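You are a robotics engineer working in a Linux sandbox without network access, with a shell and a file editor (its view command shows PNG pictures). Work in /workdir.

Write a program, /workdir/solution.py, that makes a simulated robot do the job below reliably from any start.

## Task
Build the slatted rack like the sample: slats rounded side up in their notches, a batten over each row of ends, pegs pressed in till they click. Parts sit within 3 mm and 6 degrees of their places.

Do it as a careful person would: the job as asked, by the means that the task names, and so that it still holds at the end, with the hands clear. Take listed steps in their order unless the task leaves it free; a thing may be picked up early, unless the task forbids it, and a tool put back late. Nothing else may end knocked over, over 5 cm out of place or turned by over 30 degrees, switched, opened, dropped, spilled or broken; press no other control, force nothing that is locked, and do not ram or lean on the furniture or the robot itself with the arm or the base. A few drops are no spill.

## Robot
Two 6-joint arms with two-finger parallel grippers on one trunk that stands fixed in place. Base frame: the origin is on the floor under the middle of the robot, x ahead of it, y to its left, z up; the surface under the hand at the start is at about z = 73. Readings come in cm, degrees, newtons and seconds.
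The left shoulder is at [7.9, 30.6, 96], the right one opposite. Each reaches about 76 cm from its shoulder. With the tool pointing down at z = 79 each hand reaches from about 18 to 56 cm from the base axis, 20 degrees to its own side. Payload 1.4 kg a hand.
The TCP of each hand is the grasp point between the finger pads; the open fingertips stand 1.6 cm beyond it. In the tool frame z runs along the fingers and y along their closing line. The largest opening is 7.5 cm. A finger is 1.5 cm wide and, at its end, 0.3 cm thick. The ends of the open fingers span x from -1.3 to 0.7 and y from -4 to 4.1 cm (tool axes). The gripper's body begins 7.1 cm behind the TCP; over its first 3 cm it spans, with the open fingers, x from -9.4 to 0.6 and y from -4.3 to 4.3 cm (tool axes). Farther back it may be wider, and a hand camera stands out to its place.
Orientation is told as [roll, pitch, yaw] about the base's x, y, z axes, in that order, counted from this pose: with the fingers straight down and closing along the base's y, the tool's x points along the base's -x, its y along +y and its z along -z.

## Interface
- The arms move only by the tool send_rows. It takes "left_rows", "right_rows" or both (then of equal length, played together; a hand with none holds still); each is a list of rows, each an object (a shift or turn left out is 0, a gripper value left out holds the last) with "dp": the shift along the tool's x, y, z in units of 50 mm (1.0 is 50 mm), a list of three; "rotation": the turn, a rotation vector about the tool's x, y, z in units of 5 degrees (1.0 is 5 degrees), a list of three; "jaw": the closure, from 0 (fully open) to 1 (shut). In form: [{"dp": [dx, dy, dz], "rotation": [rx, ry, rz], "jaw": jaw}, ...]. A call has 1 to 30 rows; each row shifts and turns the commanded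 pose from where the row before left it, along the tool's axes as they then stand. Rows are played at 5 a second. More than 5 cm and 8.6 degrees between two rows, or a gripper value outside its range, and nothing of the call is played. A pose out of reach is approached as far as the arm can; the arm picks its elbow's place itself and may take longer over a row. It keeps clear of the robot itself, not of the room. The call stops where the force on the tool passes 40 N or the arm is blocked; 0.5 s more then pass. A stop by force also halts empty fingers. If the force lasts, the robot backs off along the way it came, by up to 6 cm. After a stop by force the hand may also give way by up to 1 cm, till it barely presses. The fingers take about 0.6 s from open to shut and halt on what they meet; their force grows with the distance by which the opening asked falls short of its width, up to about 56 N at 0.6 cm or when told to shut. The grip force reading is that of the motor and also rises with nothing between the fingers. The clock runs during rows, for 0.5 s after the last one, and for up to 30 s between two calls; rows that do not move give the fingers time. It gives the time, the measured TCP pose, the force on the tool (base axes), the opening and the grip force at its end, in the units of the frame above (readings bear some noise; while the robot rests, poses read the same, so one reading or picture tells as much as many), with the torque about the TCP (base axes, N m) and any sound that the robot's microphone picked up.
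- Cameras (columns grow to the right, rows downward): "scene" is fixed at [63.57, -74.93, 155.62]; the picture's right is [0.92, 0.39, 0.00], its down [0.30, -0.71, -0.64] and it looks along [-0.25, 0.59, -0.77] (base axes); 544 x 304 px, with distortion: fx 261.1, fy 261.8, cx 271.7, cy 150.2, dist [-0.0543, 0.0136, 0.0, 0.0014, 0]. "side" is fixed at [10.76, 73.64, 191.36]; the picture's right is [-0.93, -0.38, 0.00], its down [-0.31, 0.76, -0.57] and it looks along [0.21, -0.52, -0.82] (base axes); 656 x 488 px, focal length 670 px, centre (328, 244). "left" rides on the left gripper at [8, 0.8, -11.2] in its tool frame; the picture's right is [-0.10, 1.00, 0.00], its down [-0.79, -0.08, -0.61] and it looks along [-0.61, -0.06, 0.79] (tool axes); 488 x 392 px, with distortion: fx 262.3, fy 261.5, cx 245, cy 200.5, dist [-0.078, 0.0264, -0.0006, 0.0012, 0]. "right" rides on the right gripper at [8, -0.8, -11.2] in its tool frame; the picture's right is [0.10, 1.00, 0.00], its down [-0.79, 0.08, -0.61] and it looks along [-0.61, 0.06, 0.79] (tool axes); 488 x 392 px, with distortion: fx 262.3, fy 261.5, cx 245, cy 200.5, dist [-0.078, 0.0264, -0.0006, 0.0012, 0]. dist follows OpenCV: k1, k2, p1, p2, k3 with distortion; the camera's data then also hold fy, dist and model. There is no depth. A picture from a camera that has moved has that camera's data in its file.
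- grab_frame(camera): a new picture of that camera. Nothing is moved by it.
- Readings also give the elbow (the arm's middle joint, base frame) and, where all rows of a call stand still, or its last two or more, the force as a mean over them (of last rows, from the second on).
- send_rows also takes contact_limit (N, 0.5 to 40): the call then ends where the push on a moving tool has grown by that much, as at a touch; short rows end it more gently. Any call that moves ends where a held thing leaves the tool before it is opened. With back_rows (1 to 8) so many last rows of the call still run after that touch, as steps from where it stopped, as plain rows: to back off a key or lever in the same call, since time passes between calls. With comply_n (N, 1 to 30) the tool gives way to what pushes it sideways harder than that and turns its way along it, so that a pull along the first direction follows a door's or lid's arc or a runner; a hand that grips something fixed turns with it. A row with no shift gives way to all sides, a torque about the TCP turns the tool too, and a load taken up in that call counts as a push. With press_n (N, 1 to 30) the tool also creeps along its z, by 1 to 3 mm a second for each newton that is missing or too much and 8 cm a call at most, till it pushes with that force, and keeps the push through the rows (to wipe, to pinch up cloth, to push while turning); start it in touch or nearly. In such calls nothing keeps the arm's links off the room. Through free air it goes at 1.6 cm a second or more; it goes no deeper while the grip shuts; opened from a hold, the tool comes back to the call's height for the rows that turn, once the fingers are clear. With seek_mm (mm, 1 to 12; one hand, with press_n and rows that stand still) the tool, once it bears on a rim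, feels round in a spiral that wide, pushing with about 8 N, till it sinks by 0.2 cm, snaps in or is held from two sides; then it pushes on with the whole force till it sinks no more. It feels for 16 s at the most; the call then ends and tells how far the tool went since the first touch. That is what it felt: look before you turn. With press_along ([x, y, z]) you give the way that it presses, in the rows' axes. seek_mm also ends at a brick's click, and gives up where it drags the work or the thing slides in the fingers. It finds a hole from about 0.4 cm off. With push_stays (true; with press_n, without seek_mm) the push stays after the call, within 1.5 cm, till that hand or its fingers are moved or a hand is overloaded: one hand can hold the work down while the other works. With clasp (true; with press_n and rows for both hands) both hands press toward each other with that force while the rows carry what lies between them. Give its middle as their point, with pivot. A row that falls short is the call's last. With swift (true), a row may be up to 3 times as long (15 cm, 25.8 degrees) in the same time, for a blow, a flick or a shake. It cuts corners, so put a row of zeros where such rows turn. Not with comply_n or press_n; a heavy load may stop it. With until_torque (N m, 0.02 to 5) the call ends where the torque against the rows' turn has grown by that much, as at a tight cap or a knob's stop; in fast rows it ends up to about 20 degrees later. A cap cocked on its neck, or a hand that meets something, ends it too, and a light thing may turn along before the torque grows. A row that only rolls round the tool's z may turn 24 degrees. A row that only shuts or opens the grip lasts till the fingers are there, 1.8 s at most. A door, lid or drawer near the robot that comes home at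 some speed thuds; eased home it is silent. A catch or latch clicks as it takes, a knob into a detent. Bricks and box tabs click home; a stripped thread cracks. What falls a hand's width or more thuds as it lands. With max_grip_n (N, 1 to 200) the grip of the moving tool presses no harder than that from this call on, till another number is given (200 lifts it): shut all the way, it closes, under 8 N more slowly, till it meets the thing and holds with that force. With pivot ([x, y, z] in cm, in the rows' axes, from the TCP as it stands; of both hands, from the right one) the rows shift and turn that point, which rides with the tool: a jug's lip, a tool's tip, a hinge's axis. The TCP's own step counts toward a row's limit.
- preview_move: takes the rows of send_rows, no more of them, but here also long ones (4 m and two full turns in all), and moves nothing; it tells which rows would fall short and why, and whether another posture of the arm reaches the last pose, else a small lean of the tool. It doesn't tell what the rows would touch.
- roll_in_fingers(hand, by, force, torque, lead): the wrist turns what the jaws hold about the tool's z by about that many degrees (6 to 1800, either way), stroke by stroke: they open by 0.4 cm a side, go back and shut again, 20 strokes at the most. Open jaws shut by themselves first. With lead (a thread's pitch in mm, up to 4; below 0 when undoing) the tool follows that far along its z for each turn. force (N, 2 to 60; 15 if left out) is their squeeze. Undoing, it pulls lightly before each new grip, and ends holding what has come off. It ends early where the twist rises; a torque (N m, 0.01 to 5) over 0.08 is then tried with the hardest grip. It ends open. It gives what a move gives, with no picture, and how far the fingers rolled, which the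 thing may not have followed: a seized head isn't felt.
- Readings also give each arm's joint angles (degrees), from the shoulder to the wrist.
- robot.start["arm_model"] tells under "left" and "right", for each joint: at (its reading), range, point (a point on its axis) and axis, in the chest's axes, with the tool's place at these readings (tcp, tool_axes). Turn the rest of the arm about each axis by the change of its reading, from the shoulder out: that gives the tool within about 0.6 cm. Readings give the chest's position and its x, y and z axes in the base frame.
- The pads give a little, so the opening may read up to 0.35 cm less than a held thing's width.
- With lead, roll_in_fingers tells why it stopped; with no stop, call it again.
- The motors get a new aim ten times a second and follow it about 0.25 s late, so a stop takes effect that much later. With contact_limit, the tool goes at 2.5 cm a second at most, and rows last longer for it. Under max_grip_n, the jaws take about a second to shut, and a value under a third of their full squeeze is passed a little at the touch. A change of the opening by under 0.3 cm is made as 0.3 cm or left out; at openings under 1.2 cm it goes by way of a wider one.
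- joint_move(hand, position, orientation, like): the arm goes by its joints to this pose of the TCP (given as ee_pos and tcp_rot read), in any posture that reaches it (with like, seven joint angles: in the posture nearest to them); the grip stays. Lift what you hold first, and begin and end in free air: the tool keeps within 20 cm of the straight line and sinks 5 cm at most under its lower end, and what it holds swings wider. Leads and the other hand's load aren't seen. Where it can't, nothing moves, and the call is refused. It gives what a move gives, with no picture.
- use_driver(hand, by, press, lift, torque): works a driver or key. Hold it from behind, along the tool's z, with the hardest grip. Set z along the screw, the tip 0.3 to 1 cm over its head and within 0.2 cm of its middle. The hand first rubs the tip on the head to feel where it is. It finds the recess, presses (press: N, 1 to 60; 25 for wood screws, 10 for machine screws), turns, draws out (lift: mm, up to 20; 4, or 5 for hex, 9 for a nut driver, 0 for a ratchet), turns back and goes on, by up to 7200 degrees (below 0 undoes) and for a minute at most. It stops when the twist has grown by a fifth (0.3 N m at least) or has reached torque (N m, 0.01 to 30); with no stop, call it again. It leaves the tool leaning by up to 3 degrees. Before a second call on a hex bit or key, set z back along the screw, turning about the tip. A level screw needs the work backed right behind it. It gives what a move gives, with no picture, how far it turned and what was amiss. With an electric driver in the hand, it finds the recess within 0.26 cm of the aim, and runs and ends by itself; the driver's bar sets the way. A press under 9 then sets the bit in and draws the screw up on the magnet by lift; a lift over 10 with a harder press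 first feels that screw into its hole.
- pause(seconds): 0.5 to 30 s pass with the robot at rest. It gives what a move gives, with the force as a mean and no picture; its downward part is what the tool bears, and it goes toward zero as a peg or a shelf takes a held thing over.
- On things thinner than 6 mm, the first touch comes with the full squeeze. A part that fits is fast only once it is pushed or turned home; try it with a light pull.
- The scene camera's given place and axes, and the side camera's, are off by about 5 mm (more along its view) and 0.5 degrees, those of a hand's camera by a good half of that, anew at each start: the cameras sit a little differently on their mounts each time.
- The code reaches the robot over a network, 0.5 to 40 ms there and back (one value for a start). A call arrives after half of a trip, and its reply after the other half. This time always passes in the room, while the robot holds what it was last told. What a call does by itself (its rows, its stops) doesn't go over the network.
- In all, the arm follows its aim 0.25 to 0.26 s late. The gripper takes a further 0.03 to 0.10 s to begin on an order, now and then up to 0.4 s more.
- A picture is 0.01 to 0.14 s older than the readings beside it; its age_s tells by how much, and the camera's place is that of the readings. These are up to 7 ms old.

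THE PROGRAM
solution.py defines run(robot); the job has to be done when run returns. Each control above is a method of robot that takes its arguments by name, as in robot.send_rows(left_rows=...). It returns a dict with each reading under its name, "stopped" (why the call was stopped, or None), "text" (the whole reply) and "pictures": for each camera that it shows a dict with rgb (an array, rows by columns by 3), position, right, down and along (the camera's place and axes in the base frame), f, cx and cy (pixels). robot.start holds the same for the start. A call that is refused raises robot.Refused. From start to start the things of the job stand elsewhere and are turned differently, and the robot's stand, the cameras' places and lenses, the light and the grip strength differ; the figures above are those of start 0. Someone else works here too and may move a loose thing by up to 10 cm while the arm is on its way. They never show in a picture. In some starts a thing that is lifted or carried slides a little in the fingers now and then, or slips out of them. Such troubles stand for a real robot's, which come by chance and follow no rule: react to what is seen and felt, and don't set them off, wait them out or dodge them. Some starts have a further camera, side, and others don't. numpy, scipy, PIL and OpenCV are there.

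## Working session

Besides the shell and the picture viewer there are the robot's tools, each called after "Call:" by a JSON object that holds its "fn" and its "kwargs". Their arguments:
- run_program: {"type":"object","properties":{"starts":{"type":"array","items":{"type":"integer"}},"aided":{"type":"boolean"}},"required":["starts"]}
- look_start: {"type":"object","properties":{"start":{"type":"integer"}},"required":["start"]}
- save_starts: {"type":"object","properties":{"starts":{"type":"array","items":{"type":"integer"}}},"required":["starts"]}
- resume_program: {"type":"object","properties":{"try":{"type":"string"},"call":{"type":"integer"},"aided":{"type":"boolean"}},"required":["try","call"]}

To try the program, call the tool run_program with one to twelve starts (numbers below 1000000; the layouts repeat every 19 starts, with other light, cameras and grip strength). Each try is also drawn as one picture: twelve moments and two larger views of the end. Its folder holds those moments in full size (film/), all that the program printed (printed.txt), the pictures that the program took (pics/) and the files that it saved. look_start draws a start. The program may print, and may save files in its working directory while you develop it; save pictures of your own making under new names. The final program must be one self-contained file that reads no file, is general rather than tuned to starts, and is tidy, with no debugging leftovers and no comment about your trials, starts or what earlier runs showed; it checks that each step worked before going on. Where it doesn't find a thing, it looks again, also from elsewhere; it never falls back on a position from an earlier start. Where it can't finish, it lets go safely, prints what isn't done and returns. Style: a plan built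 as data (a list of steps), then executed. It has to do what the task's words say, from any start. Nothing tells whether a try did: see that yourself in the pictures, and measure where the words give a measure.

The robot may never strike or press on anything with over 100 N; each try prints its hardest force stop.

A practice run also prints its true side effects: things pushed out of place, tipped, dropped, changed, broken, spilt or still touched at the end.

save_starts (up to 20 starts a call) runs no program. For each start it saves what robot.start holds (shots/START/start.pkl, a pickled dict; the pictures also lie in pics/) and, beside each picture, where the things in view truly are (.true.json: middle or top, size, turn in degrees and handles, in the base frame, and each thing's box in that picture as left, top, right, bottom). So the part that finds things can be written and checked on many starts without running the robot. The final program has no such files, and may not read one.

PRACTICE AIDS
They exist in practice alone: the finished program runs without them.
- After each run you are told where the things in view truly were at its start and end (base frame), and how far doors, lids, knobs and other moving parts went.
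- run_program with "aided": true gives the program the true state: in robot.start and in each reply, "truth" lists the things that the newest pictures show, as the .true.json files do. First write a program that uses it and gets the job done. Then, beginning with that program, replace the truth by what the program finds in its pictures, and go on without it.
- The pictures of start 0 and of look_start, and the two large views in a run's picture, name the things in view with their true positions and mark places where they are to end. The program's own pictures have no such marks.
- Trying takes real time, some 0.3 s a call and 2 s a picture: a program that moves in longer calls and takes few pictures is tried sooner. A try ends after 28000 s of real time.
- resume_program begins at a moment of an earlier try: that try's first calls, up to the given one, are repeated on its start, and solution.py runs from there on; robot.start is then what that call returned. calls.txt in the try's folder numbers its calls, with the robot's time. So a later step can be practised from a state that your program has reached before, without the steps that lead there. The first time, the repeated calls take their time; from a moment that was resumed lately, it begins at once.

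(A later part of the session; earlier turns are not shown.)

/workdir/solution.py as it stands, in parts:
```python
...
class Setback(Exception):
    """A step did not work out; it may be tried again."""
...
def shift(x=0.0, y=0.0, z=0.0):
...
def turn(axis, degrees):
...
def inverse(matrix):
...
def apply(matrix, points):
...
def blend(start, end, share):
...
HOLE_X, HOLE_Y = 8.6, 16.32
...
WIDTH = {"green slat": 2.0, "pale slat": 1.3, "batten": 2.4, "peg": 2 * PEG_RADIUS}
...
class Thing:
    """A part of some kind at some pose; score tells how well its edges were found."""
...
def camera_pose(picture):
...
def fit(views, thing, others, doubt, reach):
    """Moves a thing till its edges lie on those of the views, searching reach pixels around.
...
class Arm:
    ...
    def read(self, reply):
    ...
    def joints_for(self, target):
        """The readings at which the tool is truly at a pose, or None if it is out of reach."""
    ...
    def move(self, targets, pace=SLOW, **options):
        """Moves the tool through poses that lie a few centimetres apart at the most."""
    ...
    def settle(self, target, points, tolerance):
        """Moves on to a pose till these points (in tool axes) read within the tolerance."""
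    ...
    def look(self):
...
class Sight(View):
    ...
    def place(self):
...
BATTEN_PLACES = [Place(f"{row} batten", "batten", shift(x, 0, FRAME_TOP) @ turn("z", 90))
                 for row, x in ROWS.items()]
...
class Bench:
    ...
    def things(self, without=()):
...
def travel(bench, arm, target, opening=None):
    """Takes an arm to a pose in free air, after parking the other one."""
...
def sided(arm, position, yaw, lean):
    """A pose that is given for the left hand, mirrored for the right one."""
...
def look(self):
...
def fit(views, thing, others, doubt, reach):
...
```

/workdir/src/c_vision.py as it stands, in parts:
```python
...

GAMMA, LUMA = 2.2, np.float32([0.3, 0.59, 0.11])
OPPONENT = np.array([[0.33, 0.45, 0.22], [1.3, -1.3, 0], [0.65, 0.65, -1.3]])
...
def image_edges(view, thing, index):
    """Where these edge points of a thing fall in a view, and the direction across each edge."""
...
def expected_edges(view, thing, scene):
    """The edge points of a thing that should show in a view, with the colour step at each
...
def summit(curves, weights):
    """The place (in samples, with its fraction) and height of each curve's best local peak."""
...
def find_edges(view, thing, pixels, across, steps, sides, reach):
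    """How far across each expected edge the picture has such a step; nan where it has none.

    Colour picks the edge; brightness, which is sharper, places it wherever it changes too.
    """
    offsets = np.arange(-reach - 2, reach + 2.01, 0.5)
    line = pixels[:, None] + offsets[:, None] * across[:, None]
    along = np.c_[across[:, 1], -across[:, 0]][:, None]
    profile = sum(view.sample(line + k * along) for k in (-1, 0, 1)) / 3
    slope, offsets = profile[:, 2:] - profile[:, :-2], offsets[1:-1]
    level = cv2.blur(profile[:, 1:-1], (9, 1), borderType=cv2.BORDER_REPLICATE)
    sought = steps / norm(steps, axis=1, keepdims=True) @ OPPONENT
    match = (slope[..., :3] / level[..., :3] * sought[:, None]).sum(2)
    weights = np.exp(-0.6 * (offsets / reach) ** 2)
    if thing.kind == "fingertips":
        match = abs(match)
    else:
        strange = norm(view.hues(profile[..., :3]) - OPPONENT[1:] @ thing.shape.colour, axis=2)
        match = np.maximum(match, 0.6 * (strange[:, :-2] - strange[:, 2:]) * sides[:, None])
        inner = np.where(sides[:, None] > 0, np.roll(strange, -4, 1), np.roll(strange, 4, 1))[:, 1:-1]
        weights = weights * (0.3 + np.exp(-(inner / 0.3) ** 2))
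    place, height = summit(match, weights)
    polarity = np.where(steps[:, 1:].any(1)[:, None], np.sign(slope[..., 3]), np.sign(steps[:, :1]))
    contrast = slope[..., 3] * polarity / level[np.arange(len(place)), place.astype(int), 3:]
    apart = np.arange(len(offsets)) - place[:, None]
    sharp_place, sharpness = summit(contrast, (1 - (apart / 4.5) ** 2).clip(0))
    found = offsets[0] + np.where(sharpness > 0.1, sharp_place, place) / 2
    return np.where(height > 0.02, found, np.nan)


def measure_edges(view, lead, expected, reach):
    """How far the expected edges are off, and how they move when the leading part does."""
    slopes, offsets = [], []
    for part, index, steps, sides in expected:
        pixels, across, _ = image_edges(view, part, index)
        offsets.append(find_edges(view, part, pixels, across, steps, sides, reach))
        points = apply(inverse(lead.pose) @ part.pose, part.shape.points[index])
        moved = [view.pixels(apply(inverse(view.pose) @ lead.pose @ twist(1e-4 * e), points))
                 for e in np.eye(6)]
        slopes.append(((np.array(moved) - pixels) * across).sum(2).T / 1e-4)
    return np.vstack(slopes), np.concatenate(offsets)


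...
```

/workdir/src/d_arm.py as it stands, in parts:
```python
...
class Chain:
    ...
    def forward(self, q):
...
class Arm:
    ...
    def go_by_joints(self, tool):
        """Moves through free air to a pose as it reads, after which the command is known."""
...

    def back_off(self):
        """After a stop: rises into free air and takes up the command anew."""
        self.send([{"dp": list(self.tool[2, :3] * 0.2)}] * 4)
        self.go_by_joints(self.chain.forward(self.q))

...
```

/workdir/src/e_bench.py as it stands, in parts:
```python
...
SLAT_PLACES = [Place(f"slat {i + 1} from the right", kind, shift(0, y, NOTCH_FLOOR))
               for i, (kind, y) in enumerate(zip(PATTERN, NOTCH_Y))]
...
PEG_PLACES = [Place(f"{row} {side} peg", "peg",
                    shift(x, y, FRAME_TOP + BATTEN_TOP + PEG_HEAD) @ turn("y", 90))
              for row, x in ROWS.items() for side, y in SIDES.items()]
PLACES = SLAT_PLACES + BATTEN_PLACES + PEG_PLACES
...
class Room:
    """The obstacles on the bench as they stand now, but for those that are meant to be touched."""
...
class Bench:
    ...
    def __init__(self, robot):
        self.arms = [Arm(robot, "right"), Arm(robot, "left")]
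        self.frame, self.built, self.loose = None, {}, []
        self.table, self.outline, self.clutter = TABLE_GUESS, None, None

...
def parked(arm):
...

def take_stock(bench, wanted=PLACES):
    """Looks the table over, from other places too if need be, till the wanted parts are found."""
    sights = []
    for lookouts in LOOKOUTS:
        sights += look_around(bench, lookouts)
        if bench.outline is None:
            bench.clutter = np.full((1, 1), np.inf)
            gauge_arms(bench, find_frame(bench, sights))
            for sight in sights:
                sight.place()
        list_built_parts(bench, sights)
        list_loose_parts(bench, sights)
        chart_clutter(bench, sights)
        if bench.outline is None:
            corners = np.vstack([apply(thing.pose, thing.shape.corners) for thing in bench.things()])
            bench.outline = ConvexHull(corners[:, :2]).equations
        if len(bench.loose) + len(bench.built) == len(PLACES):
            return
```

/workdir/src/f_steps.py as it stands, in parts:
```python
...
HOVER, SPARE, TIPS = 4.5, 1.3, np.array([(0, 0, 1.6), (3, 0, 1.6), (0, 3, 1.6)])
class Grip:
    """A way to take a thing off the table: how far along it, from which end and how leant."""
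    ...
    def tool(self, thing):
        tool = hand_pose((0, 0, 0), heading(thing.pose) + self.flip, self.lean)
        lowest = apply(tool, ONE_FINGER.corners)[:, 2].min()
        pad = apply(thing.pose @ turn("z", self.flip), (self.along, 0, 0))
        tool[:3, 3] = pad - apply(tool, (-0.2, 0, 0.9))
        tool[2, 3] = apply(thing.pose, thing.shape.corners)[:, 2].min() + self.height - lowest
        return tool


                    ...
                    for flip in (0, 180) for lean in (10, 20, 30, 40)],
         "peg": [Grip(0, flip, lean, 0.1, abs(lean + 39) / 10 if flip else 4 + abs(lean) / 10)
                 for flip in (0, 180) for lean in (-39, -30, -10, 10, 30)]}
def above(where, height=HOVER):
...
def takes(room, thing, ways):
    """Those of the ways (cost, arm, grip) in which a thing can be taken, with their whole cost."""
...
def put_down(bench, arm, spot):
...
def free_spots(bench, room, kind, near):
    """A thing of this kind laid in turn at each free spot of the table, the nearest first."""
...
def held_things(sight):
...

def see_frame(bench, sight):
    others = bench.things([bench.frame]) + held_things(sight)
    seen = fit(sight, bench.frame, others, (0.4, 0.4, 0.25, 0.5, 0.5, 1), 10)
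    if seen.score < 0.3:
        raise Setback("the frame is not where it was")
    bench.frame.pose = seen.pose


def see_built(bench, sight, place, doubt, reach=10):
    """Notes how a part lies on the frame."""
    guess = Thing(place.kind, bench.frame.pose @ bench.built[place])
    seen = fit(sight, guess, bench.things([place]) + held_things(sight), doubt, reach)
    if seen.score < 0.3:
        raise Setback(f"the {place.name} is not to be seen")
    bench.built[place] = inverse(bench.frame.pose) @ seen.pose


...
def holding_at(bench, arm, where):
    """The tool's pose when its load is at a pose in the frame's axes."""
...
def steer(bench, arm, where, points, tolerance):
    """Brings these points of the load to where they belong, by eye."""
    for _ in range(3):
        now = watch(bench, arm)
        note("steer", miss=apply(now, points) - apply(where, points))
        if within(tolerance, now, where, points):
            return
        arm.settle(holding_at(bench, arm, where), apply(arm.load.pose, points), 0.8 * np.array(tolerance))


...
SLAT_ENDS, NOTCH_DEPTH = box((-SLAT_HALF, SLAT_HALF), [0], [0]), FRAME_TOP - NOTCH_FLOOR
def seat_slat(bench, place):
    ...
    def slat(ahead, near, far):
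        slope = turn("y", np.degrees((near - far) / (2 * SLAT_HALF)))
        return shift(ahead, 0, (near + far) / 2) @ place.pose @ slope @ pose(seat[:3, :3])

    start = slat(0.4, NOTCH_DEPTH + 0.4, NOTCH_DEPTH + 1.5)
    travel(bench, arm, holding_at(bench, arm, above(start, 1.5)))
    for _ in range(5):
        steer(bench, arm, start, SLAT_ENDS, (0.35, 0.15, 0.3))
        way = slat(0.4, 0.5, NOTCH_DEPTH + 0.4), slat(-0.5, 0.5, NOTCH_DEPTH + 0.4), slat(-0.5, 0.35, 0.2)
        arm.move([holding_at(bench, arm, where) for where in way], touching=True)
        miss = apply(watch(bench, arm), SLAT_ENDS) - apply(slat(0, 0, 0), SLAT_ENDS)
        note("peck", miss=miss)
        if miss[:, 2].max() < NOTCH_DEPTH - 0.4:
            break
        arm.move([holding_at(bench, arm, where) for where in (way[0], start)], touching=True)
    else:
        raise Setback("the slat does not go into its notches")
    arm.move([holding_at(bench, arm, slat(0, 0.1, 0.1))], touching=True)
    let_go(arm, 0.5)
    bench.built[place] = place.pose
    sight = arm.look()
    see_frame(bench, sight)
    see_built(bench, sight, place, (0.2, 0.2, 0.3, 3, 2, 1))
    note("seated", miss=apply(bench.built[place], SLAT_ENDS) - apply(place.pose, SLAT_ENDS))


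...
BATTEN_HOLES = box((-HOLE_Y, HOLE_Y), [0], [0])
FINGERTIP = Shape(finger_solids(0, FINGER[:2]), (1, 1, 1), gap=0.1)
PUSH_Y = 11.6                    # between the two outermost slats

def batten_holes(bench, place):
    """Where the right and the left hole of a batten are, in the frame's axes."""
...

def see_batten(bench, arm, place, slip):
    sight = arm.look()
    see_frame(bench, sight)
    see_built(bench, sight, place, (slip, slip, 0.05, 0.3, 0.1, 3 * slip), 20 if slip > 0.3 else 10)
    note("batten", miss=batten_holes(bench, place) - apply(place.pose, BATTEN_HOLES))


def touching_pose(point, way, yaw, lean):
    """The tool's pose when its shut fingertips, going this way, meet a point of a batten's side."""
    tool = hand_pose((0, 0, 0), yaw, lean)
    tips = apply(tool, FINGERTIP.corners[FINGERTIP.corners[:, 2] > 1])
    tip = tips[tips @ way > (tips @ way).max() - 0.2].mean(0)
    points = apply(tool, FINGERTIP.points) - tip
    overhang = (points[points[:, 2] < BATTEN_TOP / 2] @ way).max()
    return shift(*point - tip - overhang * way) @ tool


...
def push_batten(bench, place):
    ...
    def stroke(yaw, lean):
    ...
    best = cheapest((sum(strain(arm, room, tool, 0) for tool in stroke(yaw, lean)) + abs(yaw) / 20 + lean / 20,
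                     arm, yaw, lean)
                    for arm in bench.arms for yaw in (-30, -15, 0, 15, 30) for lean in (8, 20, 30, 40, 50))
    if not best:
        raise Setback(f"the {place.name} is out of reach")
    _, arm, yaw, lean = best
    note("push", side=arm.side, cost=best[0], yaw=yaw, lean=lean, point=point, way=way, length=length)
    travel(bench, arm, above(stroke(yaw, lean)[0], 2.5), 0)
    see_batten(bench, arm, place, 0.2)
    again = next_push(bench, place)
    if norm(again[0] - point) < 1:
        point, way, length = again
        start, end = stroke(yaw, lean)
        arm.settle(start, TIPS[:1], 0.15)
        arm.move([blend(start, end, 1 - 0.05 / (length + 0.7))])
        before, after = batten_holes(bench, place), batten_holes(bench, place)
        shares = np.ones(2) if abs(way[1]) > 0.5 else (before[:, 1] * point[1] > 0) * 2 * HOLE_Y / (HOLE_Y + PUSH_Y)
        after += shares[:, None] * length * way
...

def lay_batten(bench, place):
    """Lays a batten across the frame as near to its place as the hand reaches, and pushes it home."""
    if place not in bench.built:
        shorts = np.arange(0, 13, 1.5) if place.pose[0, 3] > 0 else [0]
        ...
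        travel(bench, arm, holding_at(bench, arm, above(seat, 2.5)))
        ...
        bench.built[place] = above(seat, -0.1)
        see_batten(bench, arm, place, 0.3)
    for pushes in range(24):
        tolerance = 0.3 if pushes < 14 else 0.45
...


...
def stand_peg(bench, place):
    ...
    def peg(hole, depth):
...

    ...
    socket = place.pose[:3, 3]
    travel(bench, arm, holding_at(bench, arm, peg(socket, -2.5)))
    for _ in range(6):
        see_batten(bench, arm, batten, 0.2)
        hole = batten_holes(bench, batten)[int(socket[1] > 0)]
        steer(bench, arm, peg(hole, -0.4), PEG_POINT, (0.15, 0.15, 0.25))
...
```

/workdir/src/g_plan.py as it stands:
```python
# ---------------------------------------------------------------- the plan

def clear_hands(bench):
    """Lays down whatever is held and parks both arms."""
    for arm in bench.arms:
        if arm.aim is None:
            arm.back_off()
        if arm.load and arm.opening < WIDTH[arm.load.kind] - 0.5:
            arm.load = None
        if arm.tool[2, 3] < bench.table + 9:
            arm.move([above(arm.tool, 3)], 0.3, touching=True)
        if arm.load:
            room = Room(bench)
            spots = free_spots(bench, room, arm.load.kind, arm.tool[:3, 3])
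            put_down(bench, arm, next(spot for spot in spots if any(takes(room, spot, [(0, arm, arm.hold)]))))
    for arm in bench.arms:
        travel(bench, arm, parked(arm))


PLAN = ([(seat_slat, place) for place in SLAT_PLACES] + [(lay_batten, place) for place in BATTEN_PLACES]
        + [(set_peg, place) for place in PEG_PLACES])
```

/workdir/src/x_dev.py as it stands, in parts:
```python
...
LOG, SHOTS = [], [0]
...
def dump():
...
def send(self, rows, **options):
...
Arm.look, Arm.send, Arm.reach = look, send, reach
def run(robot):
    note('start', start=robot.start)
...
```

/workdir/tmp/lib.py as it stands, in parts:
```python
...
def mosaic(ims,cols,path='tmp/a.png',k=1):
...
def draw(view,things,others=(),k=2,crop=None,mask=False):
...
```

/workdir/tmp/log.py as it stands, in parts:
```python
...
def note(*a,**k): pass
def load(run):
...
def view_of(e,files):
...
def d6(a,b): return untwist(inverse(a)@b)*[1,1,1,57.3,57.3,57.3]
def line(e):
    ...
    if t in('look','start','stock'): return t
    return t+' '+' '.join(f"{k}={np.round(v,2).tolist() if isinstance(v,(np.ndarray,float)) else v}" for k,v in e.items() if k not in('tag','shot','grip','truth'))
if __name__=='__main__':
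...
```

```bash
cd /workdir && python - <<'E'
s=open('src/f_steps.py').read()
a=s.index('def see_frame'); b=s.index('def see_built')
s=s[:a]+'''def see_frame(bench, sight, moved=None):
    """Fits the frame, together with the battens on it unless they have just been moved."""
    fixed = [place for place in BATTEN_PLACES if place in bench.built and place is not moved]
    riders = [Thing("batten", bench.frame.pose @ bench.built[place]) for place in fixed]
    others = bench.things([bench.frame, *fixed]) + held_things(sight)
    seen = fit(sight, bench.frame, others, (0.4, 0.4, 0.25, 0.5, 0.5, 1), 10, riders)
    if seen.score < 0.3:
        raise Setback("the frame is not where it was")
    bench.frame.pose = seen.pose


'''+s[b:]
a=s.index('def see_batten'); b=s.index('def touching_pose')
s=s[:a]+'''def survey_batten(bench, arm, place, slip):
    """Notes how a batten lies, from where the camera has the whole frame in view."""
    vantages = (bench.frame.pose @ sided(arm, *vantage) for vantage in VANTAGES)
    travel(bench, arm, next(tool for tool in vantages if arm.joints_for(tool) is not None))
    sight = arm.look()
    for doubt, reach in ((slip, 20 if slip > 0.3 else 7), (0.1, 3)):
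        see_frame(bench, sight, place)
        see_built(bench, sight, place, (doubt, doubt, 0.02, 0.1, 0.05, 3 * doubt), reach)
    note("batten", miss=batten_holes(bench, place) - apply(place.pose, BATTEN_HOLES))


'''+s[b:]
s=s.replace('''PUSH_Y = 11.6 ''','''VANTAGES = [((-7, 0, 16), -15, 3), ((-9, 3, 16), -20, 8), ((-12, 8, 15), -25, 15), ((-16, 10, 13), -25, 25)]
PUSH_Y = 11.6 ''')
a=s.index('    see_batten(bench, arm, place, 0.2)\n    again'); b=s.index('def lay_batten')
s=s[:a]+'''    see_frame(bench, arm.look())
    start, end = stroke(yaw, lean)
    arm.settle(start, TIPS[:1], 0.15)
    arm.move([blend(start, end, 1 - 0.05 / (length + 0.7))])
    holes = batten_holes(bench, place)
    shares = np.ones(2) if abs(way[1]) > 0.5 else (holes[:, 1] * point[1] > 0) * 2 * HOLE_Y / (HOLE_Y + PUSH_Y)
    move_holes(bench, place, holes + shares[:, None] * length * way)
    back = blend(end, start, 0.7 / (length + 0.7))
    arm.move([back, above(back, 2.5)], 0.3)
    survey_batten(bench, arm, place, 0.5)


'''+s[b:]
s=s.replace('''def survey_batten''','''def move_holes(bench, place, holes):
    """Notes that a batten has been moved so that its holes are about here."""
    along = holes[1] - holes[0]
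    bench.built[place] = shift(*holes.mean(0)) @ turn("z", np.degrees(np.arctan2(along[1], along[0])))


def survey_batten''')
s=s.replace("        see_batten(bench, arm, place, 0.3)\n","        survey_batten(bench, arm, place, 0.3)\n")
s=s.replace('''    travel(bench, arm, holding_at(bench, arm, peg(socket, -2.5)))
    for _ in range(6):
        see_batten(bench, arm, batten, 0.2)
''','''    for _ in range(3):
        survey_batten(bench, arm, batten, 0.2)
        travel(bench, arm, holding_at(bench, arm, peg(socket, -2.5)))
''')
open('src/f_steps.py','w').write(s)
E
cat src/[a-x]_*.py exp7.py > solution.py; sed -n '270,300p' runs/012_start0/calls.txt | tr '\n' ';'; python tmp/log.py 012 list 101 104 send | cut -c1-150
```

```text
270 434.5 s grab_frame;271 435.7 s send_rows;272 435.8 s grab_frame;273 438.1 s send_rows;274 439.5 s send_rows;275 440.8 s send_rows;276 443.1 s send_rows;277 443.1 s grab_frame;278 447.2 s send_rows;279 447.2 s grab_frame;280 449.0 s send_rows;281 449.0 s grab_frame;282 454.1 s send_rows;283 454.1 s grab_frame;284 455.5 s send_rows;285 456.8 s send_rows;286 459.1 s send_rows;287 459.1 s grab_frame;288 460.9 s send_rows;289 464.9 s send_rows;290 465.8 s send_rows;291 466.7 s send_rows;292 467.8 s send_rows;293 467.9 s grab_frame;294 470.0 s send_rows;295 470.0 s grab_frame;296 473.3 s send_rows;297 473.3 s grab_frame;298 475.3 s send_rows;299 475.3 s grab_frame;300 478.0 s send_rows;101 send left 13 t484.4 [40.41 14.13 97.92] o0.0 F[1.9, -0.8, 0.7] 
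102 send left 7 t486.4 [25.98 12.25 99.79] o0.0 F[0.4, -0.1, 0.3] 
103 send left 11 t489.1 [ 28.11  36.2  100.08] o0.0 F[1.7, -0.4, 1.3] 
103 send right 20 t500.5 [ 35.03 -16.21  79.54] o3.7 F[0.4, 0.0, 0.9] 
104 send right 3 t501.7 [ 35.3  -15.89  76.94] o3.7 F[0.4, 1.2, 0.5] 
```

Call:
{"fn": "resume_program", "kwargs": {"try": "012_start0", "call": 309, "aided": true}}

```text
start 0: the program ran to its end; ended at 489 s after 0 calls; force stops 0; side effects: none; picture: runs/013_start0/film.png
truly, at the start (base frame, cm): notched rack frame middle [50.8, -6.6, 74.5], turned -88.0 degrees; wide green slat middle [51.6, 21.9, 73.6], turned -88.0 degrees; narrow pale slat middle [45.5, 35.6, 73.6], turned -96.0 degrees; narrow pale slat middle [33.8, 22.1, 73.6], turned -41.0 degrees; narrow pale slat middle [54.7, 30.7, 73.6], turned -87.0 degrees; wide green slat middle [60.2, -40.8, 73.6], turned 99.0 degrees; narrow pale slat middle [52.8, 15.2, 73.6], turned -84.0 degrees; narrow pale slat middle [47.3, -27.0, 73.6], turned -89.0 degrees; narrow pale slat middle [57.1, -31.0, 73.6], turned -92.0 degrees; wide green slat middle [46.0, -50.6, 73.6], turned 100.0 degrees; dark batten middle [31.0, -5.0, 73.5], turned -90.0 degrees; dark batten middle [35.4, -5.4, 73.5], turned -89.0 degrees; wooden peg middle [44.2, -43.2, 73.9], turned -57.0 degrees; wooden peg middle [26.2, -9.4, 73.9], turned 102.0 degrees; wooden peg middle [25.9, -20.8, 73.7], turned 167.0 degrees; wooden peg middle [41.1, -35.1, 73.7], turned 52.0 degrees
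truly, at the end (base frame, cm): notched rack frame middle [50.7, -6.7, 74.5], turned -88.0 degrees; wide green slat middle [50.3, 6.7, 75.4], turned -88.0 degrees; narrow pale slat middle [50.4, 3.4, 75.4], turned -88.0 degrees; narrow pale slat middle [50.6, -3.3, 75.4], turned -88.0 degrees; narrow pale slat middle [50.5, 0.1, 75.4], turned -88.0 degrees; wide green slat middle [50.8, -6.7, 75.4], turned 92.0 degrees; narrow pale slat middle [50.9, -10.1, 75.4], turned -88.0 degrees; narrow pale slat middle [51.0, -13.3, 75.4], turned -88.0 degrees; narrow pale slat middle [51.0, -16.7, 75.4], turned -88.0 degrees; wide green slat middle [51.1, -20.0, 75.4], turned 92.0 degrees; dark batten middle [31.0, -5.0, 73.5], turned -90.0 degrees; dark batten middle [35.4, -5.4, 73.5], turned -89.0 degrees; wooden peg middle [44.2, -43.2, 73.9], turned -57.0 degrees; wooden peg middle [26.2, -9.4, 73.9], turned 102.0 degrees; wooden peg middle [25.9, -20.8, 73.7], turned 167.0 degrees; wooden peg middle [41.1, -35.1, 73.7], turned 52.0 degrees
Traceback (most recent call last):
  File "solution.py", line 1510, in run
    try: main(robot)
         ~~~~^^^^^^^
  File "solution.py", line 1514, in main
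    bench = Bench(robot)
  File "solution.py", line 784, in __init__
    self.arms = [Arm(robot, "right"), Arm(robot, "left")]
                 ~~~^^^^^^^^^^^^^^^^
  File "solution.py", line 575, in __init__
    mount = inverse(self.chain.forward(self.q)) @ camera_pose(start["pictures"][side])
                                                              ~~~~~~~~~~~~~~~~~^^^^^^
KeyError: 'right'
```

```bash
cd /workdir && python - <<'E'
s=open('src/d_arm.py').read()
s=s.replace('''        mount = inverse(self.chain.forward(self.q)) @ camera_pose(start["pictures"][side])
''','''        picture = robot.grab_frame(camera=side)["pictures"][side]
        mount = inverse(self.chain.forward(self.q)) @ camera_pose(picture)
''')
open('src/d_arm.py','w').write(s)
E
cat src/[a-x]_*.py exp7.py > solution.py
```

```text
(no output)
```

Call:
{"fn": "resume_program", "kwargs": {"try": "012_start0", "call": 309, "aided": true}}

```text
start 0: the program ran to its end; ended at 526 s after 30 calls; force stops 0; side effects: none; picture: runs/014_start0/film.png
truly, at the start (base frame, cm): notched rack frame middle [50.8, -6.6, 74.5], turned -88.0 degrees; wide green slat middle [51.6, 21.9, 73.6], turned -88.0 degrees; narrow pale slat middle [45.5, 35.6, 73.6], turned -96.0 degrees; narrow pale slat middle [33.8, 22.1, 73.6], turned -41.0 degrees; narrow pale slat middle [54.7, 30.7, 73.6], turned -87.0 degrees; wide green slat middle [60.2, -40.8, 73.6], turned 99.0 degrees; narrow pale slat middle [52.8, 15.2, 73.6], turned -84.0 degrees; narrow pale slat middle [47.3, -27.0, 73.6], turned -89.0 degrees; narrow pale slat middle [57.1, -31.0, 73.6], turned -92.0 degrees; wide green slat middle [46.0, -50.6, 73.6], turned 100.0 degrees; dark batten middle [31.0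, -5.0, 73.5], turned -90.0 degrees; dark batten middle [35.4, -5.4, 73.5], turned -89.0 degrees; wooden peg middle [44.2, -43.2, 73.9], turned -57.0 degrees; wooden peg middle [26.2, -9.4, 73.9], turned 102.0 degrees; wooden peg middle [25.9, -20.8, 73.7], turned 167.0 degrees; wooden peg middle [41.1, -35.1, 73.7], turned 52.0 degrees
truly, at the end (base frame, cm): notched rack frame middle [50.7, -6.7, 74.5], turned -88.0 degrees; wide green slat middle [50.3, 6.7, 75.4], turned -88.0 degrees; narrow pale slat middle [50.4, 3.4, 75.4], turned -88.0 degrees; narrow pale slat middle [50.6, -3.3, 75.4], turned -88.0 degrees; narrow pale slat middle [50.5, 0.1, 75.4], turned -88.0 degrees; wide green slat middle [50.8, -6.7, 75.4], turned 92.0 degrees; narrow pale slat middle [50.9, -10.1, 75.4], turned -88.0 degrees; narrow pale slat middle [51.0, -13.3, 75.4], turned -88.0 degrees; narrow pale slat middle [51.0, -16.7, 75.4], turned -88.0 degrees; wide green slat middle [51.1, -20.0, 75.4], turned 92.0 degrees; dark batten middle [31.0, -5.0, 73.5], turned -90.0 degrees; dark batten middle [35.4, -5.4, 73.5], turned -89.0 degrees; wooden peg middle [44.2, -43.2, 73.9], turned -57.0 degrees; wooden peg middle [26.2, -9.4, 73.9], turned 102.0 degrees; wooden peg middle [25.9, -20.8, 73.7], turned 167.0 degrees; wooden peg middle [41.1, -35.1, 73.7], turned 52.0 degrees
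Traceback (most recent call last):
  File "solution.py", line 1511, in run
    try: main(robot)
         ~~~~^^^^^^^
  File "solution.py", line 1519, in main
    take_stock(bench)
    ~~~~~~~~~~^^^^^^^
  File "solution.py", line 990, in take_stock
    gauge_arms(bench, find_frame(bench, sights))
    ~~~~~~~~~~^^^^^^^^^^^^^^^^^^^^^^^^^^^^^^^^^^
  File "solution.py", line 928, in gauge_arms
    raise Setback(f"the {arm.side} camera sees too little of the frame")
<run_path>.Setback: the right camera sees too little of the frame
```

```bash
cd /workdir && head -3 runs/014_start0/calls.txt; tail -2 runs/014_start0/calls.txt; python tmp/log.py 012 list 15 96 peck seated | cut -c1-150;  python - <<'E'
exec(open('/workdir/tmp/log.py').read().split("if __name__")[0])
L,files=load('012')
ims=[]
for n in (93,94,95):
    e=[e for e in L if e['tag']=='fit' and e['number']==n and 'slat' in e['kind']][0]
    v=view_of(e,files); ims.append(draw(v,[Thing(e['kind'],e['guess'])],[Thing(*o) for o in e['others']],4,(190,0,300,235)))
mosaic(ims,3)
E
```

```text
1 1.0 s joint_move
2 1.8 s joint_move
3 2.9 s send_rows
338 525.5 s send_rows
339 525.5 s grab_frame
22 peck miss=[[-0.13, -0.03, 0.47], [-0.14, -0.04, 0.69]]
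23 seated miss=[[-0.02, 0.05, 0.17], [-0.02, 0.06, 0.08]]
29 peck miss=[[-0.14, -0.01, 0.5], [-0.14, 0.03, 0.66]]
30 seated miss=[[0.02, 0.06, -0.01], [0.02, 0.05, 0.02]]
36 peck miss=[[-0.17, 0.04, 0.37], [-0.17, 0.03, 0.41]]
37 seated miss=[[0.08, 0.05, 0.0], [0.08, 0.04, 0.07]]
44 peck miss=[[0.35, -0.33, 1.4], [0.34, -0.16, 1.83]]
47 peck miss=[[-0.22, -0.03, 0.74], [-0.22, 0.05, 0.82]]
48 seated miss=[[0.01, -0.03, 0.0], [0.01, -0.05, 0.1]]
64 peck miss=[[-0.15, -0.02, 0.43], [-0.15, -0.05, 0.58]]
65 seated miss=[[0.06, 0.0, 0.05], [0.06, -0.05, 0.08]]
72 peck miss=[[-0.15, 0.04, 0.43], [-0.15, 0.03, 0.58]]
73 seated miss=[[0.05, 0.06, -0.0], [0.05, 0.0, 0.05]]
79 peck miss=[[-0.1, 0.03, 0.59], [-0.1, 0.03, 0.55]]
80 seated miss=[[0.01, 0.05, -0.02], [0.01, 0.05, 0.12]]
87 peck miss=[[-0.21, 0.04, 0.5], [-0.21, 0.03, 0.51]]
88 seated miss=[[0.02, 0.05, -0.02], [0.02, 0.03, 0.08]]
94 peck miss=[[-0.15, -0.01, 0.42], [-0.15, 0.06, 0.8]]
```

View /workdir/tmp/a.png

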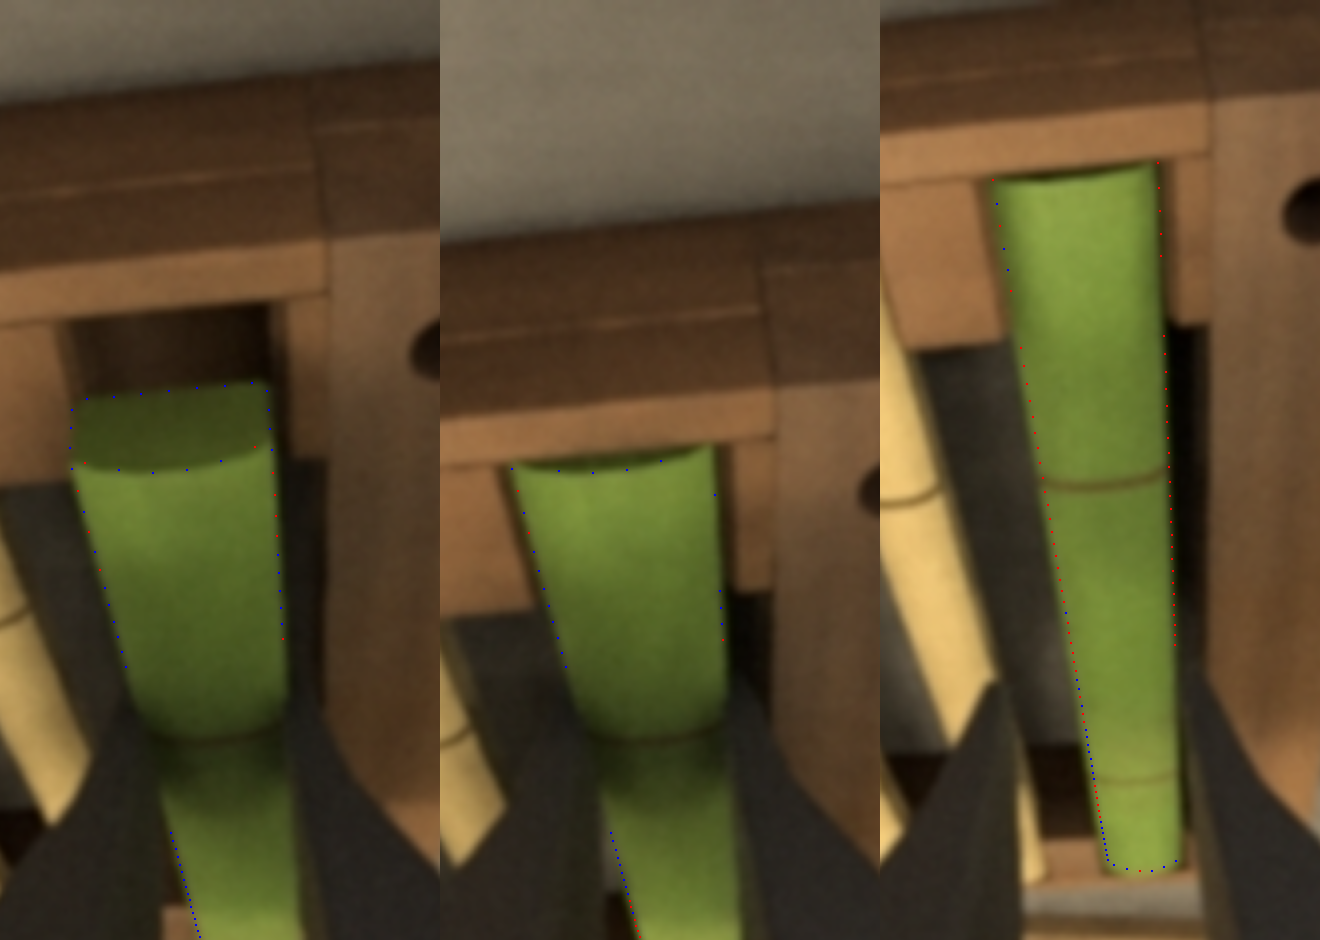

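```bash
cd /workdir && python - <<'E'
exec(open('/workdir/tmp/log.py').read().split("if __name__")[0])
L,files=load('012')
e=[e for e in L if e['tag']=='fit' and e['number']==95 and 'slat' in e['kind']][0]
v=view_of(e,files); t=Thing(e['kind'],e['guess']); others=[Thing(*o) for o in e['others']]
idx,steps,sides=expected_edges(v,t,[t,*others]); px,ac,_=image_edges(v,t,idx)
P=t.shape.points[idx]
for r in (10,3):
    off=find_edges(v,t,px,ac,steps,sides,r)
    for key in sorted(set(map(tuple,P[:,1:].round(2)))):
        m=(abs(P[:,1:]-key).max(1)<.01)
        if m.sum()>3: o=np.argsort(P[m,0]); print(r,np.array(key),m.sum(),(off[m]*np.sign(ac[m,0]))[o][::3].round(1))
for r in (10,7,4,3):
  for d in [(0.2,0.2,0.3,3,2,1),(0.1,0.1,0.15,1,1,.5)]:
    s=fit(v,t,others,d,r); print(r,d,round(s.score,2),d6(t.pose,s.pose))
E
```

```text
10 [-1.    0.85] 60 [-1.4  0.1 -1.4 -1.3 -1.3 -1.4 -1.  -1.  -1.  -1.1 -1.  -0.8 -1.  -0.9 -3.7 -3.7 -3.4 -0.9 -0.8 -0.3]
10 [1.   0.85] 29 [-1.5 -1.4  2.2  2.1  2.6  2.4  5.1  2.5  1.9  1.5]
3 [-1.    0.85] 60 [-1.4  0.1 -1.4 -1.3 -1.3 -1.4 -1.  -1.  -1.  -1.1 -1.  -0.8 -1.  -0.9 -3.7 -3.7 -3.4 -0.9 -0.8 -0.3]
3 [1.   0.85] 29 [-1.5 -1.4  2.2  2.1  2.6  2.4  2.9  2.5  1.9  1.5]
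10 (0.2, 0.2, 0.3, 3, 2, 1) 0.01 [ 0.01 -0.01  0.62 -1.21  3.43 -0.43]
10 (0.1, 0.1, 0.15, 1, 1, 0.5) 0.5 [ 0.03 -0.06  0.08  0.07  0.13 -0.04]
7 (0.2, 0.2, 0.3, 3, 2, 1) 0.32 [-0.07 -0.    0.62 -0.72  3.25 -0.43]
7 (0.1, 0.1, 0.15, 1, 1, 0.5) 0.69 [ 0.03 -0.06  0.08  0.07  0.13 -0.07]
4 (0.2, 0.2, 0.3, 3, 2, 1) 0.31 [-0.03 -0.01  0.55 -0.52  2.93 -0.43]
4 (0.1, 0.1, 0.15, 1, 1, 0.5) 0.61 [ 0.03 -0.06  0.08  0.06  0.13 -0.05]
3 (0.2, 0.2, 0.3, 3, 2, 1) 0.28 [-0.04 -0.01  0.56 -0.49  2.96 -0.42]
3 (0.1, 0.1, 0.15, 1, 1, 0.5) 0.58 [ 0.03 -0.06  0.08  0.07  0.13 -0.05]
```

```bash
cd /workdir && python - <<'E'
s=open('src/c_vision.py').read()
s=s.replace('''    apart = np.arange(len(offsets)) - place[:, None]
    sharp_place, sharpness = summit(contrast, (1 - (apart / 4.5) ** 2).clip(0))
    found = offsets[0] + np.where(sharpness > 0.1, sharp_place, place) / 2
''','''    apart = abs(np.arange(len(offsets)) - place[:, None])
    sharp_place, sharpness = summit(contrast, np.maximum(1 - (apart / 4.5) ** 2, 0.1 * (apart < 10)))
    sharp = sharpness > np.where(abs(sharp_place - place) < 4.5, 0.1, 1)
    found = offsets[0] + np.where(sharp, sharp_place, place) / 2
''')
s=s.replace('''        pixels, across, _ = image_edges(view, part, index)
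        offsets.append(find_edges(view, part, pixels, across, steps, sides, reach))
''','''        pixels, across, _ = image_edges(view, part, index)
        distance = apply(inverse(view.pose) @ part.pose, part.shape.points[index])[:, 2]
        blur = np.maximum(1, DRAWING_ERROR * view.focal[0] / distance)
        offsets.append(find_edges(view, part, pixels, across, steps, sides, reach) / blur)
''').replace("slopes.append(((np.array(moved) - pixels) * across).sum(2).T / 1e-4)","slopes.append((((np.array(moved) - pixels) * across).sum(2) / blur).T / 1e-4)")
s=s.replace("GAMMA, LUMA = 2.2, np.float32([0.3, 0.59, 0.11])","GAMMA, LUMA, DRAWING_ERROR = 2.2, np.float32([0.3, 0.59, 0.11]), 0.07")
open('src/c_vision.py','w').write(s)
E
cat > tmp/t.py <<'E'
exec(open('/workdir/tmp/log.py').read().split("if __name__")[0])
L,files=load('012')
for e in L:
  if e['tag']=='fit' and 'slat' in e['kind'] and e['doubt']==(0.2,0.2,0.3,3,2,1):
    v=view_of(e,files); t=Thing(e['kind'],e['guess']); others=[Thing(*o) for o in e['others']]
    s=fit(v,t,others,e['doubt'],e['reach']); print(e['number'],e['kind'],round(e['score'],2),round(s.score,2),d6(t.pose,s.pose))
E
python tmp/t.py; python tmp/bench_fit.py 012
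```

```text
23 green slat 0.62 0.63 [-0.06  0.06  0.09  0.01 -0.03 -0.02]
30 pale slat 0.98 0.98 [ 0.02  0.06  0.01 -0.27 -0.07 -0.04]
37 pale slat 0.98 1.0 [ 0.07  0.04  0.04 -0.29 -0.17 -0.01]
48 pale slat 1.0 1.0 [ 0.01 -0.04  0.05  0.14 -0.29 -0.04]
65 green slat 0.94 0.79 [ 0.05 -0.02  0.07 -0.04 -0.05 -0.17]
73 pale slat 1.0 1.0 [ 0.05  0.03  0.02 -0.3  -0.15 -0.19]
80 pale slat 1.0 1.0 [ 0.01  0.05  0.05 -0.11 -0.43  0.01]
88 pale slat 0.9 0.9 [ 0.02  0.04  0.03 -0.13 -0.29 -0.06]
95 green slat 0.01 0.83 [ 0.04 -0.06  0.07  0.19  0.1  -0.05]
batten far   n=32 err [0.05 0.12 0.2 ] score [0.69 0.82 0.92]
batten held  n=6 err [0.06 0.09 0.11] score [0.79 0.79 0.93]
batten near  n=10 err [0.04 0.08 0.15] score [0.75 0.84 0.87]
frame far    n=28 err [0.04 0.08 0.11] score [0.6  0.64 0.7 ]
frame near   n=50 err [0.01 0.01 0.02] score [0.6  0.71 0.78]
peg far      n=46 err [0.12 0.21 0.31] score [0.49 0.63 0.7 ]
slat far     n=62 err [0.1  0.18 0.26] score [0.57 0.66 0.88]
slat held    n=88 err [0.03 0.06 0.1 ] score [0.71 0.85 0.98]
slat near    n=56 err [0.02 0.08 0.11] score [0.8  0.93 1.  ]
```

```bash
cd /workdir && python - <<'E'
s=open('src/f_steps.py').read()
s=s.replace('''        pad = apply(thing.pose @ turn("z", self.flip), (self.along, 0, 0))
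        tool[:3, 3] = pad - apply(tool, (-0.2, 0, 0.9))
        tool[2, 3] = apply(thing.pose, thing.shape.corners)[:, 2].min() + self.height - lowest
''','''        pad = apply(thing.pose @ turn("z", self.flip), (self.along, 0, 0))
        tool[:3, 3] = pad - apply(tool, (-0.2, 0, 0.9))
        tool[2, 3] = pad[2] + self.height - lowest
''').replace("Grip(0, flip, lean, 0.1, abs(lean + 39)","Grip(0, flip, lean, -0.85, abs(lean + 39)")
s=s.replace('''        way = slat(0.4, 0.5, NOTCH_DEPTH + 0.4), slat(-0.5, 0.5, NOTCH_DEPTH + 0.4), slat(-0.5, 0.35, 0.2)
''','''        way = (slat(0.4, 0.5, NOTCH_DEPTH + 0.4), slat(-0.5, 0.5, NOTCH_DEPTH + 0.4),
               slat(-0.5, 0.35, 0), slat(0, 0.15, 0.1))
''').replace('''    arm.move([holding_at(bench, arm, slat(0, 0.1, 0.1))], touching=True)
''','')
open('src/f_steps.py','w').write(s)

s=open('src/d_arm.py').read()
s=s.replace('''        """After a stop: rises into free air and takes up the command anew."""
        self.send([{"dp": list(self.tool[2, :3] * 0.2)}] * 4)
''','''        """Rises into free air and takes up the command anew, as after a stop."""
        if self.tool[2, 3] < height:
            self.send([{"dp": list(self.tool[2, :3] * 0.2)}] * 4)
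''').replace("def back_off(self):","def back_off(self, height):")
open('src/d_arm.py','w').write(s)

s=open('src/e_bench.py').read()
s=s.replace("def take_stock(bench, wanted=PLACES):","def take_stock(bench):").replace("till the wanted parts are found","till all parts are found")
s=s.replace("self.frame, self.built, self.loose = None, {}, []","self.frame, self.built, self.loose, self.done = None, {}, [], set()")
open('src/e_bench.py','w').write(s)

open('src/g_plan.py','w').write('''# ---------------------------------------------------------------- the plan

def clear_hands(bench):
    """Lays down whatever is held and parks both arms."""
    for arm in bench.arms:
        if arm.aim is None:
            arm.back_off(bench.table + 14)
        if arm.load and arm.opening < WIDTH[arm.load.kind] - 0.5:
            arm.load = None
        if arm.tool[2, 3] < bench.table + 9:
            arm.move([above(arm.tool, 3)], 0.3, touching=True)
        if arm.load:
            room = Room(bench)
            spots = free_spots(bench, room, arm.load.kind, arm.tool[:3, 3])
            put_down(bench, arm, next(spot for spot in spots if any(takes(room, spot, [(0, arm, arm.hold)]))))
    for arm in bench.arms:
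        if bench.frame:
            travel(bench, arm, parked(arm))
        else:
            arm.go_by_joints(parked(arm))


PLAN = ([(seat_slat, place) for place in SLAT_PLACES] + [(lay_batten, place) for place in BATTEN_PLACES]
        + [(set_peg, place) for place in PEG_PLACES])
ROUNDS = 4


def run(robot):
    """Works through the plan; after a setback it takes stock anew and goes on with what is left."""
    bench = Bench(robot)
    for _ in range(ROUNDS):
        try:
            clear_hands(bench)
            take_stock(bench)
            for step, place in PLAN:
                if place not in bench.done:
                    step(bench, place)
                    bench.done.add(place)
            break
        except (Setback, robot.Refused) as setback:
            print("Setback:", setback)
    clear_hands(bench)
    undone = [place.name for place in PLACES if place not in bench.done]
    print("Not done: " + ", ".join(undone) if undone else "The rack is built.")
''')

s=open('src/x_dev.py').read()
a=s.index('def run(robot)')
s=s[:a]+'''CALLS, STATE = [0], None
class Counting:
    def __init__(self, robot): self.robot, self.start, self.Refused = robot, robot.start, robot.Refused
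    def __getattr__(self, name):
        def call(**kw):
            CALLS[0] += 1; return getattr(self.robot, name)(**kw)
        return call
def state_of(b):
    return dict(call=CALLS[0], arms=[(a.errors.values, a.lead.copy(), a.drive) for a in b.arms], frame=b.frame.pose, built={p.name: w for p, w in b.built.items()},
                done=[p.name for p in b.done], loose=[(t.kind, t.pose) for t in b.loose], table=b.table, outline=b.outline)
_Bench, _stock, _run, _print = Bench, take_stock, run, print
def Bench(robot):
    b = _Bench(robot)
    if STATE:
        named = {p.name: p for p in PLACES}
        for a, (values, lead, drive) in zip(b.arms, STATE['arms']): a.errors.values, a.lead, a.drive = values, lead, drive
        b.frame, b.built, b.done = Thing('frame', STATE['frame']), {named[n]: w for n, w in STATE['built'].items()}, {named[n] for n in STATE['done']}
        b.loose, b.table, b.outline, b.clutter = [Thing(*t) for t in STATE['loose']], STATE['table'], STATE['outline'], np.full((1, 1), np.inf)
    return b
def take_stock(bench):
    _stock(bench)
    note('stock', table=bench.table, clutter=bench.clutter, things=[(t.kind, t.pose) for t in bench.things()], errors=[a.errors.values for a in bench.arms])
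    _print(f'[stock {SHOTS[0]}: {len(bench.loose)}+{len(bench.built)}]', end=' ')
def logged(step):
    def call(bench, *what):
        note('place', name=what[0].name if what else step.__name__, state=state_of(bench)); step(bench, *what); _print(SHOTS[0], end=' ')
    return call
PLAN = [(logged(step), *what) for step, *what in PLAN]
def print(*a):
    note('setback', why=' '.join(map(str, a))); _print('\\n', SHOTS[0], *[str(x)[:110] for x in a])
def run(robot):
    note('start', start=robot.start); CALLS[0] = STATE['call'] if STATE else 0
    try: _run(Counting(robot))
    except Exception: _print(traceback.format_exc()[-900:])
    finally: dump()
'''
open('src/x_dev.py','w').write(s)
s=open('tmp/log.py').read()
s=s.replace("if k not in('tag','shot','grip','truth')","if k not in('tag','shot','grip','truth','state')"); open('tmp/log.py','w').write(s)
open('tmp/mk.py','w').write('''"""python tmp/mk.py [RUN 'step name' [nth]] [extra.py]: builds the dev solution.py"""
import sys,glob,pickle
args=[a for a in sys.argv[1:] if not a.endswith('.py')]
s=''.join(open(f).read() for f in sorted(glob.glob('/workdir/src/[a-x]_*.py')))
if args:
    d=sorted(glob.glob(f'/workdir/runs/{args[0]}*'))[0]; L=pickle.load(open(d+'/log.pkl','rb'))
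    st=[e for e in L if e['tag']=='place' and e['name'].startswith(args[1])][int(args[2]) if len(args)>2 else 0]['state']
    s+=f"STATE = pickle.loads({pickle.dumps(st)!r})\\n"; print('resume',d.split('/')[-1],'call',st['call'])
s+=''.join(open(a).read() for a in sys.argv[1:] if a.endswith('.py'))
compile(s,'solution.py','exec'); open('/workdir/solution.py','w').write(s)
''')
E
python tmp/mk.py
```

```text
(no output)
```

Call:
{"fn": "run_program", "kwargs": {"starts": [0], "aided": true}}

```text
start 0: the program ran to its end; ended at 326 s after 201 calls; force stops 0; side effects: sl slat5 is still touched; picture: runs/015_start0/film.png
truly, at the start (base frame, cm): notched rack frame middle [50.8, -6.6, 74.5], turned -88.0 degrees; wide green slat middle [51.6, 21.9, 73.6], turned -88.0 degrees; narrow pale slat middle [45.5, 35.6, 73.6], turned -96.0 degrees; narrow pale slat middle [33.8, 22.1, 73.6], turned -41.0 degrees; narrow pale slat middle [54.7, 30.7, 73.6], turned -87.0 degrees; wide green slat middle [60.2, -40.8, 73.6], turned 99.0 degrees; narrow pale slat middle [52.8, 15.2, 73.6], turned -84.0 degrees; narrow pale slat middle [47.3, -27.0, 73.6], turned -89.0 degrees; narrow pale slat middle [57.1, -31.0, 73.6], turned -92.0 degrees; wide green slat middle [46.0, -50.6, 73.6], turned 100.0 degrees; dark batten middle [31.0, -5.0, 73.5], turned -90.0 degrees; dark batten middle [35.4, -5.4, 73.5], turned -89.0 degrees; wooden peg middle [44.2, -43.2, 73.9], turned -57.0 degrees; wooden peg middle [26.2, -9.4, 73.9], turned 102.0 degrees; wooden peg middle [25.9, -20.8, 73.7], turned 167.0 degrees; wooden peg middle [41.1, -35.1, 73.7], turned 52.0 degrees
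truly, at the end (base frame, cm): notched rack frame middle [50.7, -6.7, 74.5], turned -88.0 degrees; wide green slat middle [51.6, 21.9, 73.6], turned -88.0 degrees; narrow pale slat middle [45.5, 35.6, 73.6], turned -96.0 degrees; narrow pale slat middle [33.8, 22.1, 73.6], turned -41.0 degrees; narrow pale slat middle [54.7, 30.7, 73.6], turned -87.0 degrees; wide green slat middle [60.2, -40.8, 73.6], turned 99.0 degrees; narrow pale slat middle [51.3, -10.0, 80.0], turned -88.0 degrees; narrow pale slat middle [51.0, -13.4, 75.4], turned -88.0 degrees; narrow pale slat middle [51.2, -16.8, 75.4], turned -88.0 degrees; wide green slat middle [51.3, -20.0, 75.4], turned 92.0 degrees; dark batten middle [31.0, -5.0, 73.5], turned -90.0 degrees; dark batten middle [35.4, -5.4, 73.5], turned -89.0 degrees; wooden peg middle [44.2, -43.2, 73.9], turned -57.0 degrees; wooden peg middle [26.2, -9.4, 73.9], turned 102.0 degrees; wooden peg middle [25.9, -20.8, 73.7], turned 167.0 degrees; wooden peg middle [41.1, -35.1, 73.7], turned 52.0 degrees
[stock 16: 15+0] 23 
 29 Setback: the frame is not where it was
[stock 37: 14+1] 44 
 49 Setback: the frame is not where it was
[stock 57: 13+2] 64 
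 70 Setback: the frame is not where it was
Traceback (most recent call last):
  File "solution.py", line 1566, in run
    try: _run(Counting(robot))
         ~~~~^^^^^^^^^^^^^^^^^
  File "solution.py", line 1497, in run
    clear_hands(bench)
    ~~~~~~~~~~~^^^^^^^
  File "solution.py", line 1479, in clear_hands
    put_down(bench, arm, next(spot for spot in spots if any(takes(room, spot, [(0, arm, arm.hold)]))))
                         ~~~~^^^^^^^^^^^^^^^^^^^^^^^^^^^^^^^^^^^^^^^^^^^^^^^^^^^^^^^^^^^^^^^^^^^^^^^^
StopIteration
```

```bash
cd /workdir && python tmp/log.py 015 list 20 29 fit steer peck seated setback | cut -c1-170; python tmp/log.py 015 show 28 29 49 k=1 cols=3
```

```text
20 fit frame 0.83 d[-0.06  0.14 -0.12  0.05  0.29 -0.09] at [50.65 -6.39 72.95]
20 fit green slat 0.94 d[-0.01 -0.01  0.02  0.02  0.02 -0.07] at [ 51.42 -19.96  78.39]
20 steer miss=[[-0.07, -0.14, 1.51], [-0.07, -0.16, 1.5]]
21 fit frame 0.83 d[-0.04  0.02  0.02  0.09  0.13  0.05] at [50.6  -6.37 72.97]
21 fit green slat 0.97 d[ 0.   -0.   -0.   -0.   -0.   -0.05] at [ 51.33 -19.76  77.  ]
21 steer miss=[[-0.12, 0.07, 0.13], [-0.12, 0.01, 0.09]]
22 fit frame 0.82 d[ 0.06 -0.13 -0.01 -0.11 -0.05 -0.11] at [50.67 -6.5  72.96]
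22 fit green slat 0.96 d[ 0.02 -0.   -0.    0.    0.06 -0.03] at [ 51.07 -19.9   74.9 ]
22 peck miss=[[-0.01, 0.02, 0.29], [-0.01, 0.06, 0.11]]
23 fit frame 0.81 d[-0.02  0.01  0.03  0.11 -0.03  0.13] at [50.65 -6.49 72.98]
23 fit green slat 0.73 d[ 0.03  0.05  0.11  0.18  0.01 -0.05] at [ 51.12 -19.88  74.81]
23 seated miss=[[0.03, 0.06, 0.11], [0.03, 0.04, 0.11]]
24 fit pale slat 0.98 d[-0.07 -0.15 -0.15  0.    0.11 -0.05] at [ 56.79 -30.88  72.8 ]
25 fit pale slat 0.98 d[-0.02 -0.06  0.01  0.    0.05 -0.17] at [ 56.76 -30.94  72.81]
26 fit pale slat 0.94 d[-0.02  0.04  0.04 -0.06  0.16  0.22] at [ 56.66 -30.88  77.19]
27 fit frame 0.86 d[-0.05 -0.   -0.07 -0.08  0.08 -0.04] at [50.6  -6.5  72.91]
27 fit pale slat 0.53 d[ 0.   -0.01 -0.01  0.01  0.07 -0.05] at [ 51.91 -16.37  78.85]
27 fit pale slat 0.47 d[ 0.   -0.01 -0.    0.05  0.03 -0.13] at [ 51.91 -16.38  78.86]
27 steer miss=[[0.57, 0.17, 1.9], [0.55, 0.17, 2.12]]
28 fit frame 0.69 d[-0.01 -0.03  0.05  0.08 -0.04 -0.07] at [50.59 -6.52 72.96]
28 fit pale slat 1.00 d[ 0.   -0.01 -0.    0.01 -0.02 -0.05] at [ 51.3  -16.57  76.79]
28 steer miss=[[0.02, 0.06, -0.09], [-0.04, -0.05, -0.06]]
29 fit frame 0.00 d[ 0.  0.  0. -0.  0. -0.] at [50.59 -6.52 72.96]
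29 setback why=Setback: the frame is not where it was
```

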